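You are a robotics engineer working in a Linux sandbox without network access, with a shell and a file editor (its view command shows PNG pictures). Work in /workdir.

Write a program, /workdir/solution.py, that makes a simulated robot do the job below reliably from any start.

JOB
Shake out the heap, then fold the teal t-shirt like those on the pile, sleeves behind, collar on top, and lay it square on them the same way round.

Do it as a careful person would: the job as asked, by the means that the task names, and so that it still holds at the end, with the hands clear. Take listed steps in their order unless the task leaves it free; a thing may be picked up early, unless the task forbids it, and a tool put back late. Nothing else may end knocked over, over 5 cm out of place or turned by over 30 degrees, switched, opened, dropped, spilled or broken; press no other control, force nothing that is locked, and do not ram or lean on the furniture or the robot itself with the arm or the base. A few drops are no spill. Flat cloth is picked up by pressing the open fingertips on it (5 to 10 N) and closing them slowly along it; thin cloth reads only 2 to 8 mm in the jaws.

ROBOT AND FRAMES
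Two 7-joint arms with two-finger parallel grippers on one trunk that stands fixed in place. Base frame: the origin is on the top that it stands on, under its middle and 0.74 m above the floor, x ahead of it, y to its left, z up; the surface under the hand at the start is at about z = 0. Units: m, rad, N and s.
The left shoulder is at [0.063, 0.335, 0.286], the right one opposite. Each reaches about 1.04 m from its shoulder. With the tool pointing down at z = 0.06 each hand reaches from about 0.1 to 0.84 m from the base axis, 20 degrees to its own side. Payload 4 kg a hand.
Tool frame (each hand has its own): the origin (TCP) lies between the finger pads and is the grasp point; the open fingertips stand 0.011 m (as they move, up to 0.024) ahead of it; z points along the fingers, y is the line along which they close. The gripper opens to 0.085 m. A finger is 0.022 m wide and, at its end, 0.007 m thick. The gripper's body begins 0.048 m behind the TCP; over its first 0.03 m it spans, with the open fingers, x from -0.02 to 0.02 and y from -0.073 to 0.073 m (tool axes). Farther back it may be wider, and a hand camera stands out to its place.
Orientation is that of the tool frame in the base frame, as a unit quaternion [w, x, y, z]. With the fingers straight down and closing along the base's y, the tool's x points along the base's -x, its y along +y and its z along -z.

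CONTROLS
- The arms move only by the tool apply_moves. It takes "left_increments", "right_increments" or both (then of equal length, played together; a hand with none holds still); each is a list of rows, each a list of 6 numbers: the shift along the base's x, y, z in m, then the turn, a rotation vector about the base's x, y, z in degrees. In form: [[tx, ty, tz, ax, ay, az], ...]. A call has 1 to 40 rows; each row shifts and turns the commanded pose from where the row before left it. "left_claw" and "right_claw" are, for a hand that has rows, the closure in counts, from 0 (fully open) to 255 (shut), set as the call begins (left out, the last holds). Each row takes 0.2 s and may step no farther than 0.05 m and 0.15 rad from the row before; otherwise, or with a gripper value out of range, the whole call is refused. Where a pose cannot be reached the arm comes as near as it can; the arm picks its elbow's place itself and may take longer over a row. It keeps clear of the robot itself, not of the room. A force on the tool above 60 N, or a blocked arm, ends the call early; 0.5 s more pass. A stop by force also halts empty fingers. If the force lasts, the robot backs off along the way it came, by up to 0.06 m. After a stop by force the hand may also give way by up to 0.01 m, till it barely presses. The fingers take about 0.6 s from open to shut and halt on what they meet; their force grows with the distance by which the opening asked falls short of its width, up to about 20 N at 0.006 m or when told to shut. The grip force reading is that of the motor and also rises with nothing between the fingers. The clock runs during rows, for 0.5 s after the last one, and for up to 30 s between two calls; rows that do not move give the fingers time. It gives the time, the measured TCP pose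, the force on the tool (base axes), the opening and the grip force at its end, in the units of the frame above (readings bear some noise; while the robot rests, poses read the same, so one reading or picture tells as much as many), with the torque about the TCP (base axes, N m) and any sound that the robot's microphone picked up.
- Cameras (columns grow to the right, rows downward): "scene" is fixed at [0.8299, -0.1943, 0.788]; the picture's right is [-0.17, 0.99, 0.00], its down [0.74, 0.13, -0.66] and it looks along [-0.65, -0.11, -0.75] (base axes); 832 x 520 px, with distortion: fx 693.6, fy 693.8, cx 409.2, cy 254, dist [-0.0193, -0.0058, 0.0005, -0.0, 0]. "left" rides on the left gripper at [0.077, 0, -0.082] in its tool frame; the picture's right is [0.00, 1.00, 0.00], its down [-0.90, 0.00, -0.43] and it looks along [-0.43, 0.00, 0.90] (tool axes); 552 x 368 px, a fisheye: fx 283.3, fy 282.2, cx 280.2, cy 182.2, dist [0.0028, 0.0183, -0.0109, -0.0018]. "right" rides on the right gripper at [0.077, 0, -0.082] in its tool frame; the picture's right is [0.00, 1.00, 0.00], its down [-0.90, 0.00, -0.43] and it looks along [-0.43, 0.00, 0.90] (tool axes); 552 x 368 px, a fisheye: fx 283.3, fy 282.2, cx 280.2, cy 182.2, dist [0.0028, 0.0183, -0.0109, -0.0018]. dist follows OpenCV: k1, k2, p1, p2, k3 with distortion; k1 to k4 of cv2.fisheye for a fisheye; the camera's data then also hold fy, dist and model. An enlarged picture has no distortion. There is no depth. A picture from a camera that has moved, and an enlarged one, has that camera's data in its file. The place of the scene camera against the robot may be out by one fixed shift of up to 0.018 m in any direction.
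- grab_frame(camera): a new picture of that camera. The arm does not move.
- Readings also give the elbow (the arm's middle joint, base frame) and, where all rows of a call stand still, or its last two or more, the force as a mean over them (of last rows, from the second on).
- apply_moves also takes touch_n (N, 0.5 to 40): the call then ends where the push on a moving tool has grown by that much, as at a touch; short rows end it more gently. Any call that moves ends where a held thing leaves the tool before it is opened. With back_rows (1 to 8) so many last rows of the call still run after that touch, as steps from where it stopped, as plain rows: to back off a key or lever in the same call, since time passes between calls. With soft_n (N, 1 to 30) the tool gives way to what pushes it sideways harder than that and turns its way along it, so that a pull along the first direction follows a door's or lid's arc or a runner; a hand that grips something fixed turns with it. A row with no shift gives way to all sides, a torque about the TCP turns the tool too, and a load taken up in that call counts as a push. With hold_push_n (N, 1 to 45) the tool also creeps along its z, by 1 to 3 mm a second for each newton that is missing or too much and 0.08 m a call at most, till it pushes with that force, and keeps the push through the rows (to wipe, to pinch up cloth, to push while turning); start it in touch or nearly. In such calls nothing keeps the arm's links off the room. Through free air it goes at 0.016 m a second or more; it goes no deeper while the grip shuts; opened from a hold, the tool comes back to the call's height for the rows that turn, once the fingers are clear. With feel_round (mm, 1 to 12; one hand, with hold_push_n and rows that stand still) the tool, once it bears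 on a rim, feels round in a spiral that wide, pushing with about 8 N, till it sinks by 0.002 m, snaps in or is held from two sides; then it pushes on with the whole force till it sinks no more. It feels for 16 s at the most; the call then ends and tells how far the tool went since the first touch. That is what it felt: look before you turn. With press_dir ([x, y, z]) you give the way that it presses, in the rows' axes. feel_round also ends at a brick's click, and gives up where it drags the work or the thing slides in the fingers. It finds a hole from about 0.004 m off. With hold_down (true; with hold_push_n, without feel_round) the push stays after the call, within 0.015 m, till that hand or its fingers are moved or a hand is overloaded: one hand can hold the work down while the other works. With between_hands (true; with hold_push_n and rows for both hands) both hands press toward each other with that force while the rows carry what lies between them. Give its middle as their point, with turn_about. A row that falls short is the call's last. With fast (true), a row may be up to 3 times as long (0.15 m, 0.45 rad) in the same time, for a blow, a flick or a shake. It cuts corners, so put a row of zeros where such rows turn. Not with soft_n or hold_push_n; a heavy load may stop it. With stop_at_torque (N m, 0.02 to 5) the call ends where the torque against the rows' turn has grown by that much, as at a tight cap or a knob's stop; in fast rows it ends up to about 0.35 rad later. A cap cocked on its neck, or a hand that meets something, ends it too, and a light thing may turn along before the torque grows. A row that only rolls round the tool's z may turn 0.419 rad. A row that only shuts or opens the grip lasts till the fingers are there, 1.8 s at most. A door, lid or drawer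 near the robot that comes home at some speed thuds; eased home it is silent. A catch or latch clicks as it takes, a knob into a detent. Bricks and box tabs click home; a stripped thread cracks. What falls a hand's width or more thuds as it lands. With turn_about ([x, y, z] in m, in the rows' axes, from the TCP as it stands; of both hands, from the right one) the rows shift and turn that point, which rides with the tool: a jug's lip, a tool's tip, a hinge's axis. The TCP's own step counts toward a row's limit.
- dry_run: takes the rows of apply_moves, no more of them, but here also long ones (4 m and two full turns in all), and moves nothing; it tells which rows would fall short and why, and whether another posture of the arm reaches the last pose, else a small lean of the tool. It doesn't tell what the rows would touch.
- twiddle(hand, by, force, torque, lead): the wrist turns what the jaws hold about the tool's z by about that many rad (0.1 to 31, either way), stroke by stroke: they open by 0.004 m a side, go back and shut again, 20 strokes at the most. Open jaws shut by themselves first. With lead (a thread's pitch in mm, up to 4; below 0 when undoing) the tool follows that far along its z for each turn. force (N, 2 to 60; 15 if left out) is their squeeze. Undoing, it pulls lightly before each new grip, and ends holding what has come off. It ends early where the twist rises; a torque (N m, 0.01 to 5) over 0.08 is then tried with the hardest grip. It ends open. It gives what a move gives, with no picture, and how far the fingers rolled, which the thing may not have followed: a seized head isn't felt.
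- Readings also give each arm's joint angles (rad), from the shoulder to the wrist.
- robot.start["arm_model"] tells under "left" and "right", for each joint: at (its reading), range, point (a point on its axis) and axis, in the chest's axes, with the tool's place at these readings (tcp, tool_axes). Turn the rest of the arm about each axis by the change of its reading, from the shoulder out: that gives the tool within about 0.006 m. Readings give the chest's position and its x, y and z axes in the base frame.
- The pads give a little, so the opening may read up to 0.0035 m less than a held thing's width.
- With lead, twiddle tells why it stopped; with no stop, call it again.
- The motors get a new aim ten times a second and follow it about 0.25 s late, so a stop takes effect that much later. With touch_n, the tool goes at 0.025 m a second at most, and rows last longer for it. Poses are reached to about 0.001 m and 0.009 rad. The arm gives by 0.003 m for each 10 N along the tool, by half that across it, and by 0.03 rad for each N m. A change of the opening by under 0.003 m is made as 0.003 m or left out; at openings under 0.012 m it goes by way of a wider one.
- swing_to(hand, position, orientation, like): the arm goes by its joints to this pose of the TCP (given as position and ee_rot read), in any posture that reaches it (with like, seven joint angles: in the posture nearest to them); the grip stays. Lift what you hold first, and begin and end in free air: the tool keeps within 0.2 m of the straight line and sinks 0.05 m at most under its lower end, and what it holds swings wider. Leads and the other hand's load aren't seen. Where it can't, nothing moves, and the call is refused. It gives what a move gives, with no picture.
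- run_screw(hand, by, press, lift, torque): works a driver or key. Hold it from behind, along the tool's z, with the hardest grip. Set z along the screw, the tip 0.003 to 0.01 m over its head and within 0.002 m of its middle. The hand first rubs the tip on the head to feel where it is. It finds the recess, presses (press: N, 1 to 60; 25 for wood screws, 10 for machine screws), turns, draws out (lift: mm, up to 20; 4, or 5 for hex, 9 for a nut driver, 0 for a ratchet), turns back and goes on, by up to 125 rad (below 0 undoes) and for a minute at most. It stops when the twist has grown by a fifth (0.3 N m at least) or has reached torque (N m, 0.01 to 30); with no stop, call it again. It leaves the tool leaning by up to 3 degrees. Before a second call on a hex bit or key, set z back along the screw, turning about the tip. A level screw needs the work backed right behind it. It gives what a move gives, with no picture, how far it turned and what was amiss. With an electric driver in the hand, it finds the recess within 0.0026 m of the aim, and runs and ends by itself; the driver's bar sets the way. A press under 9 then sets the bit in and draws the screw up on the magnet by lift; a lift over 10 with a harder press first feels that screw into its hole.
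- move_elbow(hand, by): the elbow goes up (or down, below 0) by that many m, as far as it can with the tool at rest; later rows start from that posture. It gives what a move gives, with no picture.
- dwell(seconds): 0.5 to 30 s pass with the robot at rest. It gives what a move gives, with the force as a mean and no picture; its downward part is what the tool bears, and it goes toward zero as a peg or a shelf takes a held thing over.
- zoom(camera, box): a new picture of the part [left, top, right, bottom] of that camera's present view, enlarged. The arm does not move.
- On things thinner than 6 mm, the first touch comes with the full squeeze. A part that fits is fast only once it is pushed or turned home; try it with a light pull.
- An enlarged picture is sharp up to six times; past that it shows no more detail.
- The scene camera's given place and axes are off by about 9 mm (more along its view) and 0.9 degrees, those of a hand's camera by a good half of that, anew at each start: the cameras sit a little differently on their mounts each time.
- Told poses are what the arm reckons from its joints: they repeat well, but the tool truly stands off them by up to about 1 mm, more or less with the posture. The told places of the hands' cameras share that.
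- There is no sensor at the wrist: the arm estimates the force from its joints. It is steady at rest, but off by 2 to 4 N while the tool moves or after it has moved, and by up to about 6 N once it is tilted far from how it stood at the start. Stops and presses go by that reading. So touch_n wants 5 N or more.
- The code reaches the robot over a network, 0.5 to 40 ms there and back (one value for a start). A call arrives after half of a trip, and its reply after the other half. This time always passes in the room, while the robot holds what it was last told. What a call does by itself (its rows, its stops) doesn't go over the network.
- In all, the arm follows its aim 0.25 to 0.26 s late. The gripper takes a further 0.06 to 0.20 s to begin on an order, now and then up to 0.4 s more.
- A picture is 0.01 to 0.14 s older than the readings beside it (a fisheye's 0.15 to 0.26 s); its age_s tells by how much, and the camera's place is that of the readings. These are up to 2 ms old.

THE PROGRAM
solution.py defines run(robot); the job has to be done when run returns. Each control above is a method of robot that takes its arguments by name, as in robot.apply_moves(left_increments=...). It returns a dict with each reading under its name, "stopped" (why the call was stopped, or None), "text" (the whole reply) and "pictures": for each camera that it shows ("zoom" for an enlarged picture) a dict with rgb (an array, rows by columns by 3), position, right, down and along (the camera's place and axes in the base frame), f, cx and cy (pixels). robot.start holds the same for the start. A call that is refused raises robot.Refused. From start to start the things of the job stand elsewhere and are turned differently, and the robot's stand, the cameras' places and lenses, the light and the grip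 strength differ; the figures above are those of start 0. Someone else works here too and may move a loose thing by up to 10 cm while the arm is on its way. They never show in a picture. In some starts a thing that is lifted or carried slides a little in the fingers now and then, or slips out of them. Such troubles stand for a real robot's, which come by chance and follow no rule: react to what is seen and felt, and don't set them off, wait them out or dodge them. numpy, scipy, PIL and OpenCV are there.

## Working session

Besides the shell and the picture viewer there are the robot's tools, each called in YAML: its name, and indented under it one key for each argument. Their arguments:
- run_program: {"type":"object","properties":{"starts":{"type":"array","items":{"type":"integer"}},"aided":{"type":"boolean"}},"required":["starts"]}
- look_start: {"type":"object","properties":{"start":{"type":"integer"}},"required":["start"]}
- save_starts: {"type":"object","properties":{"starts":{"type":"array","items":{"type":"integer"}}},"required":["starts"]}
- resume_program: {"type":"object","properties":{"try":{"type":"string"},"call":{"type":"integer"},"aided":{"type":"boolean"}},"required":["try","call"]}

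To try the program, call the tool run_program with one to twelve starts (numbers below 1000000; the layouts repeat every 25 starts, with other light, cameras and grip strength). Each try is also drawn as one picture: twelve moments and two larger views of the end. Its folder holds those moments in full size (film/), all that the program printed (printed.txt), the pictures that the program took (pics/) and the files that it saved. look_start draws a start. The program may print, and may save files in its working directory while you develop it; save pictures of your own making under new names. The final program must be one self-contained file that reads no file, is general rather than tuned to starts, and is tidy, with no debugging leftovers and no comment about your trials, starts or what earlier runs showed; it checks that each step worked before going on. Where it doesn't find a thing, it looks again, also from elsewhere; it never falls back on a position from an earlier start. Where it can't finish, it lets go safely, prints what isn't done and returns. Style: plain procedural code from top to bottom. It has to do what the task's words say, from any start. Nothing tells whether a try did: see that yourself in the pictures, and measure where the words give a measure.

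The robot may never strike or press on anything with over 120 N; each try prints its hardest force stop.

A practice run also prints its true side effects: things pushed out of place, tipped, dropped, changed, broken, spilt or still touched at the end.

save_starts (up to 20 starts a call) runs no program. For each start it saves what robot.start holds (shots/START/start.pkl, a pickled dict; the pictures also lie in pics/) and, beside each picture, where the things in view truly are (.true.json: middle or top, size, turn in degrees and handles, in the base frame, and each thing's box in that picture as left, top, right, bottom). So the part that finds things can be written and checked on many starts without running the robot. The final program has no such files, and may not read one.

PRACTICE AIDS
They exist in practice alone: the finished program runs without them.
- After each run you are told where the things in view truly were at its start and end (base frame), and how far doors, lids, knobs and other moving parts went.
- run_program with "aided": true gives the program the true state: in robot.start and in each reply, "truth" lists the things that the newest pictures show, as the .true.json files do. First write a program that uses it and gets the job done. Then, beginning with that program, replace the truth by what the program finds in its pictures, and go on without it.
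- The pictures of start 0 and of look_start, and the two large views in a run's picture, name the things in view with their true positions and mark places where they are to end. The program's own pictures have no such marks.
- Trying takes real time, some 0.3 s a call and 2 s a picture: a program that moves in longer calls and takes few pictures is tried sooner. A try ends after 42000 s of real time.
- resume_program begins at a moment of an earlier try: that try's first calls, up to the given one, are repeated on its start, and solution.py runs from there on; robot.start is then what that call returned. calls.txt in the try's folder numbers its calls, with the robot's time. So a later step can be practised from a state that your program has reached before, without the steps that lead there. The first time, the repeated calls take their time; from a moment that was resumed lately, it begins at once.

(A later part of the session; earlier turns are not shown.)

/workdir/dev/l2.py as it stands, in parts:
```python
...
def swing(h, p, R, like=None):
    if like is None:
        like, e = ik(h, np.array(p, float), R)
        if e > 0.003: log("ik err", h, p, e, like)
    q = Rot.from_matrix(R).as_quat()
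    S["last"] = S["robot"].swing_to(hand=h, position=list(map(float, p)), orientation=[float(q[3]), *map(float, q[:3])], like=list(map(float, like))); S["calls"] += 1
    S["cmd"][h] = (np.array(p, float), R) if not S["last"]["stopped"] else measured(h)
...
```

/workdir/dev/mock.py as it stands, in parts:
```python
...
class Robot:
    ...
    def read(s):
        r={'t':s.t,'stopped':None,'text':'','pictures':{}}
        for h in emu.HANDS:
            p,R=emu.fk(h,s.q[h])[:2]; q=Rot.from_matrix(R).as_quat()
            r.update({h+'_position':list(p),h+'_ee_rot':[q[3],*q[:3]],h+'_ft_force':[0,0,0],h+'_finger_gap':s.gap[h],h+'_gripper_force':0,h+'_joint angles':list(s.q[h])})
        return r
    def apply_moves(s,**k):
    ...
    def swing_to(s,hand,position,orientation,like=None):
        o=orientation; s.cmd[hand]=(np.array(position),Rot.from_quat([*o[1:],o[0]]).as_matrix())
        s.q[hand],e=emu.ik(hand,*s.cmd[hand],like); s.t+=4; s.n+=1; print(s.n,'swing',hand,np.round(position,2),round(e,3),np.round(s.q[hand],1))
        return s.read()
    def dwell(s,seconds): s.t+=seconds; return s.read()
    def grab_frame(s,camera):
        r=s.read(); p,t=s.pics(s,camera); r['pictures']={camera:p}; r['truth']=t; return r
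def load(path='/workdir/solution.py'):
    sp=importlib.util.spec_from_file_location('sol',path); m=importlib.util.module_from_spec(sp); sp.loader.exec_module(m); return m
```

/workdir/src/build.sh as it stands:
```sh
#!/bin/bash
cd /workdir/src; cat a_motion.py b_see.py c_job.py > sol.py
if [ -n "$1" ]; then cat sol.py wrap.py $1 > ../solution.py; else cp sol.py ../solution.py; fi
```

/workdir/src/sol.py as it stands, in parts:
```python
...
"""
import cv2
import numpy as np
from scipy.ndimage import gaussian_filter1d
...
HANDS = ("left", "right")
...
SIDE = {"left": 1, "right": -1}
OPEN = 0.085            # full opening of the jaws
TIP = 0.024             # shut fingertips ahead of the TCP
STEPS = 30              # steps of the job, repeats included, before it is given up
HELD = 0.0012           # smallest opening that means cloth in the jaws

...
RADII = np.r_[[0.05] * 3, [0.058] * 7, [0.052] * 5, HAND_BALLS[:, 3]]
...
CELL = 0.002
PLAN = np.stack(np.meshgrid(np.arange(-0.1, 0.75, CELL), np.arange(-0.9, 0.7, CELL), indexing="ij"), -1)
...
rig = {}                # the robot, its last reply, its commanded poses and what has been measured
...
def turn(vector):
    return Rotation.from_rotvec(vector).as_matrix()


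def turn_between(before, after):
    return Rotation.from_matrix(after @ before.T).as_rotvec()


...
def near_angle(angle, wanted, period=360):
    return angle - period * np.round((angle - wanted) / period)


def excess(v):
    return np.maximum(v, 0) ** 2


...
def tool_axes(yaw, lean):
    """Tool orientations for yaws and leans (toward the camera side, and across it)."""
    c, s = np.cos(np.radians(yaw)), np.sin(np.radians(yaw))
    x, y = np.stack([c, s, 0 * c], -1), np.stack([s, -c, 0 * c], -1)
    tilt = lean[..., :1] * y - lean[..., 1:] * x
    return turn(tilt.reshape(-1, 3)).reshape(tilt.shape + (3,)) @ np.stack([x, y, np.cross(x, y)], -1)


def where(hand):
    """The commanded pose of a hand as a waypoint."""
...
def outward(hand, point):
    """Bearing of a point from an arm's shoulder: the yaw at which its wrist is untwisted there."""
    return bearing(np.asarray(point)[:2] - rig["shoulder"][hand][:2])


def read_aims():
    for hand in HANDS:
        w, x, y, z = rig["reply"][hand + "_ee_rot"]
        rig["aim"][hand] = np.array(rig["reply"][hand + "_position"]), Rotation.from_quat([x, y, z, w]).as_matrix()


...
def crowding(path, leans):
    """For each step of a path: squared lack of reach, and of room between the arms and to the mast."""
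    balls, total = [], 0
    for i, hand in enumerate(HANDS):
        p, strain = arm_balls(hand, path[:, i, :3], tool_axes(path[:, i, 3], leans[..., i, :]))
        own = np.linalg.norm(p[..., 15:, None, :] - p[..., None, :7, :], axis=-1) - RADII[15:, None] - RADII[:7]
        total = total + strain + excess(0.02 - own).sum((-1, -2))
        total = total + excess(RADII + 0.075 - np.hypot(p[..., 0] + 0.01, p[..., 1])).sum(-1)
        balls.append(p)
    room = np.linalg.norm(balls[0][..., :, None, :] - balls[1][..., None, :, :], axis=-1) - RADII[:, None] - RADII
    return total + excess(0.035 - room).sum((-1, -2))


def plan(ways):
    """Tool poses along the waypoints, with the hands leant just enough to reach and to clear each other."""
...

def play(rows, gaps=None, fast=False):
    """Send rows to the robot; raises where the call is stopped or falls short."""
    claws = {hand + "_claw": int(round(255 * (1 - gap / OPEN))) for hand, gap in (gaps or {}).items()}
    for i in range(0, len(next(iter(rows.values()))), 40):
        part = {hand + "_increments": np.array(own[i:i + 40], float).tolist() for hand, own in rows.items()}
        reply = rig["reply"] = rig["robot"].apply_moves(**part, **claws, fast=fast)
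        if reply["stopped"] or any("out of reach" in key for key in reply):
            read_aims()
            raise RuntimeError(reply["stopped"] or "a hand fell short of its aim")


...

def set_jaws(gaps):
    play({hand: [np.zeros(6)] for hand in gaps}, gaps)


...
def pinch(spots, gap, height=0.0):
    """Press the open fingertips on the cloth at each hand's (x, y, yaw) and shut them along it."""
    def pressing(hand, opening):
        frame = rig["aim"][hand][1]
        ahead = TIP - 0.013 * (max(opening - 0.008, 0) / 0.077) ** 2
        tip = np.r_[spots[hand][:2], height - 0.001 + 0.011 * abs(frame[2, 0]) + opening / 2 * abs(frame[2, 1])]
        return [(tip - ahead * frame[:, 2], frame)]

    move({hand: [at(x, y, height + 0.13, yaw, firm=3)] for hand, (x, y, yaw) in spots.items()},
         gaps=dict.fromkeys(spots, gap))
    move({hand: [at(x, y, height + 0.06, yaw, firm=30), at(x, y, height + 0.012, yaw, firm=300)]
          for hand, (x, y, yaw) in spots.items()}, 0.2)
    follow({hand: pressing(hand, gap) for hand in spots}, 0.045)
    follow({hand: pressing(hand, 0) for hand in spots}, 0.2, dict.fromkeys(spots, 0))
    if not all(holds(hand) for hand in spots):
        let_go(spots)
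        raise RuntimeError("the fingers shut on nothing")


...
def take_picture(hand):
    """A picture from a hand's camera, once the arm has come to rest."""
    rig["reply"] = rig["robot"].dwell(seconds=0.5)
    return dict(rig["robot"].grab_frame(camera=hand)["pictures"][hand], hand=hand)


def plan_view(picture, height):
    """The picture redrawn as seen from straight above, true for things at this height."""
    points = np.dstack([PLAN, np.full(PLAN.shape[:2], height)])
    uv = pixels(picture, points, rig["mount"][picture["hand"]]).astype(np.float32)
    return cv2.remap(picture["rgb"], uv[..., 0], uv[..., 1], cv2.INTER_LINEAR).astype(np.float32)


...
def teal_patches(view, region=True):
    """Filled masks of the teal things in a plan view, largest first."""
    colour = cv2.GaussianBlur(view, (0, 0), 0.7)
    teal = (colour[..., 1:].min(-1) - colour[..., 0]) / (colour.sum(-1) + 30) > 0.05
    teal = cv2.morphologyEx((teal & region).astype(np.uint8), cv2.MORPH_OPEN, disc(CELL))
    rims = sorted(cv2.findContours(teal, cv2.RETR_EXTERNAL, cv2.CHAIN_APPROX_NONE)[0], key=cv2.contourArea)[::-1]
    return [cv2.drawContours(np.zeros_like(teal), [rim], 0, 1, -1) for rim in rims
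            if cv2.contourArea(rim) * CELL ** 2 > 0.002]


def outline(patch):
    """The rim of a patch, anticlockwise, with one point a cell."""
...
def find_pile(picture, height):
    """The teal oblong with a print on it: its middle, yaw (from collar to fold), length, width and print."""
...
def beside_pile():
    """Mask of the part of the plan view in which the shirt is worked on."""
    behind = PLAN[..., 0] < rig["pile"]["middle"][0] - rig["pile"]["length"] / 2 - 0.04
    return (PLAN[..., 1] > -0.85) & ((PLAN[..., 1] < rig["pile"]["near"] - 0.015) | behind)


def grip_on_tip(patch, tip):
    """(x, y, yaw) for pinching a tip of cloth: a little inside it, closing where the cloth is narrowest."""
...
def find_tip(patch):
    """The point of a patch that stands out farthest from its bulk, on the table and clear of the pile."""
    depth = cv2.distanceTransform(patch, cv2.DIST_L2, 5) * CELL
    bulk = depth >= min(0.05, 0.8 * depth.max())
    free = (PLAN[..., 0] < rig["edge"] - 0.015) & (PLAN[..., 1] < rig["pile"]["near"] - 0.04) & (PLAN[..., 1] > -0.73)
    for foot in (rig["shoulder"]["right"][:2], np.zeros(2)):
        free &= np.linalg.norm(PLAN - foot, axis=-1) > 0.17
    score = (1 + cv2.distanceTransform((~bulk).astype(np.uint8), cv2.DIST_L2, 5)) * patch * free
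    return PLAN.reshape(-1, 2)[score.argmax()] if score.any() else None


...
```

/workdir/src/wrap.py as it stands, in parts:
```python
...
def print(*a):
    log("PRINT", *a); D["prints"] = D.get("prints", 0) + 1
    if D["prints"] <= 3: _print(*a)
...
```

View /workdir/pics/m.png

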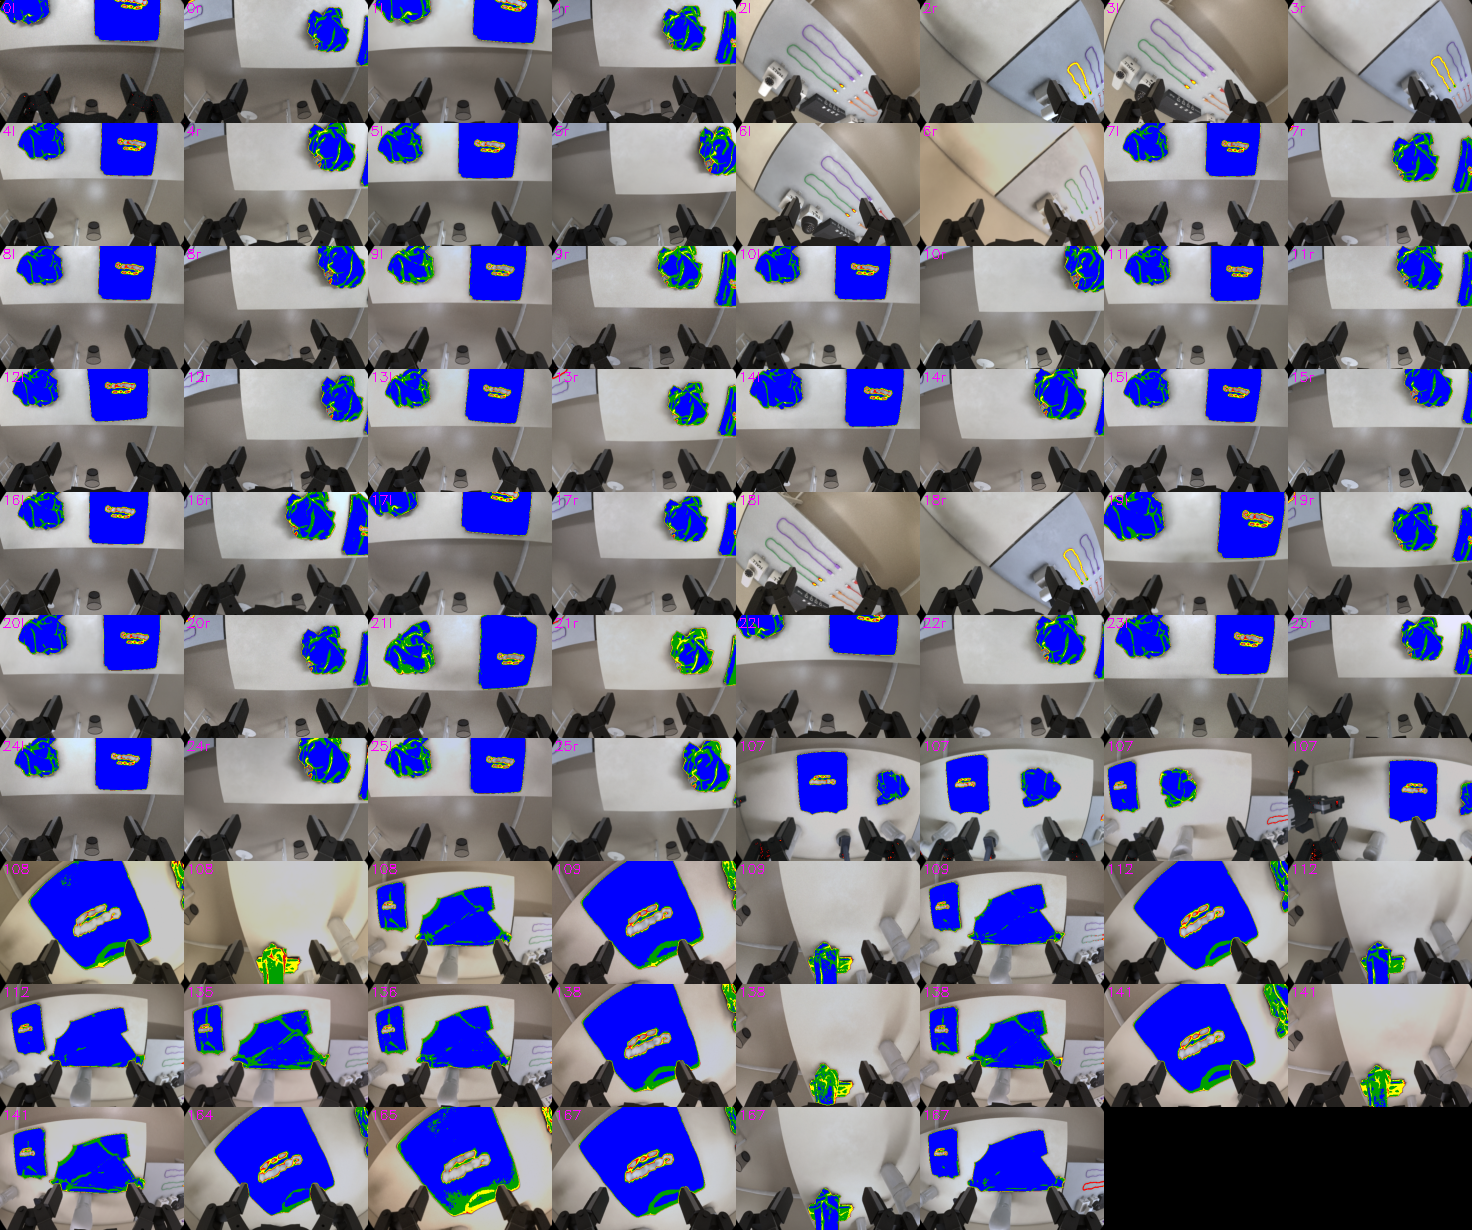

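```bash
cd /workdir/src; cp -r /workdir/src /workdir/dev/src_010; python3 - <<'EOF'
s=open('a_motion.py').read()
a=s.index('def play('); b=s.index('def set_jaws')
s=s[:a]+'''def swing(hand, point):
    """Go to a waypoint by the joints, into the arm's plain posture: elbow up and nothing twisted."""
    frame = tool_axes(point[3], point[4:6])
    tcp = point[:3] - TIP * frame[:, 2]
    heading = outward(hand, tcp - rig["links"][2] * frame[:, 2])
    first, last = -SIDE[hand] * np.radians([heading, near_angle(point[3], heading) - heading])
    rig["reply"] = rig["robot"].swing_to(hand=hand, position=tcp.tolist(), like=[float(first), 0.3, 0, 1.4, 0, 1.2, float(last)],
                                         orientation=np.roll(Rotation.from_matrix(frame).as_quat(), 1).tolist())
    rig["aim"][hand] = tcp, frame
    if rig["reply"]["stopped"]:
        read_aims()
        raise RuntimeError(rig["reply"]["stopped"])


def untwist(hands, most):
    """Elbows wander as the hands move: bring back those whose upper arm is twisted by more than most."""
    for hand in hands:
        if abs(rig["reply"][hand + "_joint angles"][2]) > most and where(hand)[2] > 0.12:
            with suppress(rig["robot"].Refused):
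                swing(hand, where(hand))


def play(rows, gaps=None, fast=False):
    """Send rows to the robot; gives how many of them were reached."""
    claws = {hand + "_claw": int(round(255 * (1 - gap / OPEN))) for hand, gap in (gaps or {}).items()}
    count = len(next(iter(rows.values())))
    for i in range(0, count, 40):
        part = {hand + "_increments": np.array(own[i:i + 40], float).tolist() for hand, own in rows.items()}
        reply = rig["reply"] = rig["robot"].apply_moves(**part, **claws, fast=fast)
        short = [int(reply[key].split()[1].strip(",")) for key in reply if "out of reach" in key]
        if reply["stopped"] or short:
            read_aims()
            if reply["stopped"]:
                raise RuntimeError(reply["stopped"])
            return i + min(short) - 1
    return count


def follow(poses, speed, gaps=None, tries=3):
    """Move the tools through poses together, at an even speed with a soft start and end."""
    poses = {hand: [rig["aim"][hand]] + way for hand, way in poses.items()}
    spin = min(max(3.5 * speed, 0.7), 1.8)
    spans = np.max([[max(np.linalg.norm(b[0] - a[0]) / speed, np.linalg.norm(turn_between(a[1], b[1])) / spin)
                     for a, b in zip(way, way[1:])] for way in poses.values()], axis=0) / 0.2 + 1e-6
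    shares = np.ones(int(np.ceil(spans.sum())))
    if len(shares) > 3:
        shares = np.r_[0.5, shares[1:], 0.5]
    marks = np.interp(np.cumsum(shares) / shares.sum() * spans.sum(), np.r_[0, np.cumsum(spans)], range(len(spans) + 1))
    stations, rows = {}, {}
    for hand, way in poses.items():
        own = stations[hand] = way[:1]
        for mark in marks:
            i = min(int(mark), len(spans) - 1)
            a, b = way[i:i + 2]
            own.append((a[0] + (mark - i) * (b[0] - a[0]), turn((mark - i) * turn_between(a[1], b[1])) @ a[1]))
        rows[hand] = [np.r_[b[0] - a[0], np.degrees(turn_between(a[1], b[1]))] for a, b in zip(own, own[1:])]
    size = np.array(list(rows.values()))
    fast = np.linalg.norm(size[..., :3], axis=-1).max() > 0.0499 or np.linalg.norm(size[..., 3:], axis=-1).max() > 8.5
    reached = play(rows, gaps, bool(fast))
    if reached == len(marks):
        rig["aim"].update({hand: way[-1] for hand, way in poses.items()})
    elif tries > 1:
        untwist(HANDS, 0)
        follow({hand: own[reached + 1:] for hand, own in stations.items()}, speed, gaps, tries - 1)
    else:
        raise RuntimeError("a hand fell short of its aim")


def move(ways, speed=0.45, gaps=None):
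    untwist(ways, 0.9)
    follow(plan(ways), speed, gaps)


'''+s[b:]
s=s.replace('import cv2\n','from contextlib import suppress\n\nimport cv2\n',1)
s=s.replace('''         gaps=dict.fromkeys(spots, gap))
''','''         gaps=dict.fromkeys(spots, gap))
    untwist(spots, 0.5)
''')
s=s.replace('''0.2, dict.fromkeys(spots, 0))
    if not all''','''0.2, dict.fromkeys(spots, 0))
    set_jaws(dict.fromkeys(spots, 0))
    if not all''')
s=s.replace('''        total = total + excess(RADII + 0.075 - np.hypot(p[..., 0] + 0.01, p[..., 1])).sum(-1)
''','''        total = total + excess(RADII + 0.075 - np.hypot(p[..., 0] + 0.01, p[..., 1])).sum(-1)
        total = total + excess(RADII - BEHIND - p[..., 0]).sum(-1)
''').replace('between the arms and to the mast."""','between the arms, to the mast and behind."""')
s=s.replace('''HELD = 0.0012 ''','''BEHIND = 0.2            # how far the arms may stand out behind the trunk
HELD = 0.0012 ''')
open('a_motion.py','w').write(s)

s=open('b_see.py').read()
s=s.replace('''    """A picture from a hand's camera, once the arm has come to rest."""
    rig["reply"] = rig["robot"].dwell(seconds=0.5)
    return dict(rig["robot"].grab_frame(camera=hand)["pictures"][hand], hand=hand)
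''','''    """A picture from a hand's camera, once the arm has come to rest."""
    rig["reply"] = rig["robot"].dwell(seconds=0.5)
    return dict(rig["robot"].grab_frame(camera=hand)["pictures"][hand], hand=hand)


def balanced(rgb):
    """The colours of a picture, scaled so that the bright table top is a neutral grey."""
    light = rgb.sum(-1)
    return (rgb * (200 / np.median(rgb[light >= np.percentile(light, 85)], axis=0))).astype(np.float32)
''')
s=s.replace('''cv2.remap(picture["rgb"], uv[..., 0], uv[..., 1], cv2.INTER_LINEAR).astype(np.float32)''','''cv2.remap(balanced(picture["rgb"]), uv[..., 0], uv[..., 1], cv2.INTER_LINEAR)''')
s=s.replace('+ 30) > 0.05','+ 30) > 0.045')
s=s.replace('''    """The point of a patch that stands out farthest from its bulk, on the table and clear of the pile."""
    depth = cv2.distanceTransform(patch, cv2.DIST_L2, 5) * CELL
    bulk = depth >= min(0.05, 0.8 * depth.max())
''','''    """The point of a patch that stands out farthest from its middle, on the table and clear of the pile."""
''').replace('''(1 + cv2.distanceTransform((~bulk).astype(np.uint8), cv2.DIST_L2, 5)) * patch * free''','''np.linalg.norm(PLAN - PLAN[patch > 0].mean(0), axis=-1) * patch * free''')
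open('b_see.py','w').write(s)
EOF
./build.sh; cd /workdir; cat > dev/off.py <<'EOF'
import sys,glob,pickle; sys.path.insert(0,'/workdir/dev'); sys.path.insert(0,'/workdir/src')
import numpy as np, cv2
import sol as m
from top import top,sheet
np.set_printoptions(precision=3,suppress=True,linewidth=200,legacy='1.25')
m.rig.update(mount={'left':np.zeros(6),'right':np.zeros(6)},edge=0.576,shoulder={'left':np.array([.06,.33,.286]),'right':np.array([.06,-.33,.286])})
def pic(f):
    p,T=pickle.load(open(f,'rb'))
    if p.get('mount') is not None: m.rig['mount'][p['hand']]=p['mount']
    return p,T
def setup(d):
    fs=sorted(glob.glob(d+'/p*_right_*.pkl')); p=pickle.load(open(fs[0],'rb'))[0]; pic(fs[-1])
    m.rig['pile']=m.find_pile(p,0.036); return m.rig['pile']
EOF
python3 - <<'EOF'
import sys; sys.path.insert(0,'dev')
from off import *
for d in sorted(glob.glob('runs/010*')):
    if not glob.glob(d+'/p001*'): continue
    P=setup(d); print(d,P['middle'],round(P['yaw'],1),round(P['length'],3),round(P['width'],3),end=' ')
    for f in glob.glob(d+'/p007*')+glob.glob(d+'/p001*'):
        p,T=pic(f); v=m.plan_view(p,0.004); pa=m.teal_patches(v,m.beside_pile())[0]
        t=m.find_tip(pa); r=m.outline(pa); c=m.PLAN[pa>0].mean(0); dd=np.linalg.norm(r-c,axis=1)
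        print('|',t,np.array(m.grip_on_tip(pa,t)),round(dd.max(),3),round(dd[np.linalg.norm(r-t,axis=1)>0.09].max(),3),end=' ')
    print()
EOF
```

```text
runs/010_start107 [0.365 0.136] 1.7 0.348 0.271 | [ 0.224 -0.214] [  0.243  -0.226 140.   ] 0.141 0.13 | [ 0.348 -0.508] [  0.349  -0.486 100.   ] 0.178 0.164 
runs/010_start108 [0.369 0.118] -0.4 0.349 0.271 | [ 0.23  -0.222] [  0.25   -0.233 130.   ] 0.138 0.125 | [ 0.348 -0.516] [  0.349  -0.494 100.   ] 0.179 0.164 
runs/010_start109 [0.374 0.116] 0.5 0.35 0.272 | [ 0.232 -0.22 ] [  0.251  -0.232 130.   ] 0.138 0.126 | [ 0.36  -0.512] [  0.356  -0.49  100.   ] 0.177 0.164 
runs/010_start112 [0.362 0.091] 5.6 0.351 0.273 | [ 0.23  -0.222] [  0.249  -0.233 130.   ] 0.14 0.126 | [ 0.348 -0.52 ] [  0.349  -0.498 100.   ] 0.179 0.165 
runs/010_start135 [0.375 0.113] 1.0 0.352 0.273 | [ 0.23  -0.222] [  0.249  -0.233 130.   ] 0.14 0.127 | [ 0.342 -0.518] [  0.344  -0.496 100.   ] 0.179 0.165 
runs/010_start136 [0.368 0.14 ] 3.4 0.349 0.273 | [ 0.232 -0.222] [  0.251  -0.234 130.   ] 0.137 0.125 | [ 0.358 -0.504] [  0.353  -0.482 100.   ] 0.175 0.162 
runs/010_start138 [0.366 0.127] -3.1 0.348 0.271 | [ 0.23  -0.222] [  0.249  -0.234 130.   ] 0.139 0.126 | [ 0.344 -0.51 ] [  0.345  -0.488 100.   ] 0.177 0.163 
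runs/010_start141 [0.368 0.066] -0.0 0.352 0.272 | [ 0.23  -0.222] [  0.25   -0.233 130.   ] 0.139 0.126 | [ 0.358 -0.51 ] [  0.352  -0.488 100.   ] 0.177 0.164 
runs/010_start164 [0.373 0.127] 2.3 0.349 0.272 | [ 0.23  -0.222] [  0.249  -0.234 140.   ] 0.14 0.126 | [ 0.344 -0.522] [  0.345  -0.5   100.   ] 0.18 0.164 
runs/010_start165 [0.365 0.13 ] -0.9 0.352 0.274 | [ 0.232 -0.222] [  0.251  -0.234 130.   ] 0.138 0.125 | [ 0.362 -0.518] [  0.356  -0.497 100.   ] 0.178 0.165 
runs/010_start167 [0.369 0.122] -1.2 0.356 0.277 | [ 0.228 -0.22 ] [  0.247  -0.232 130.   ] 0.142 0.129 | [ 0.348 -0.534] [  0.349  -0.512 100.   ] 0.186 0.17 
```

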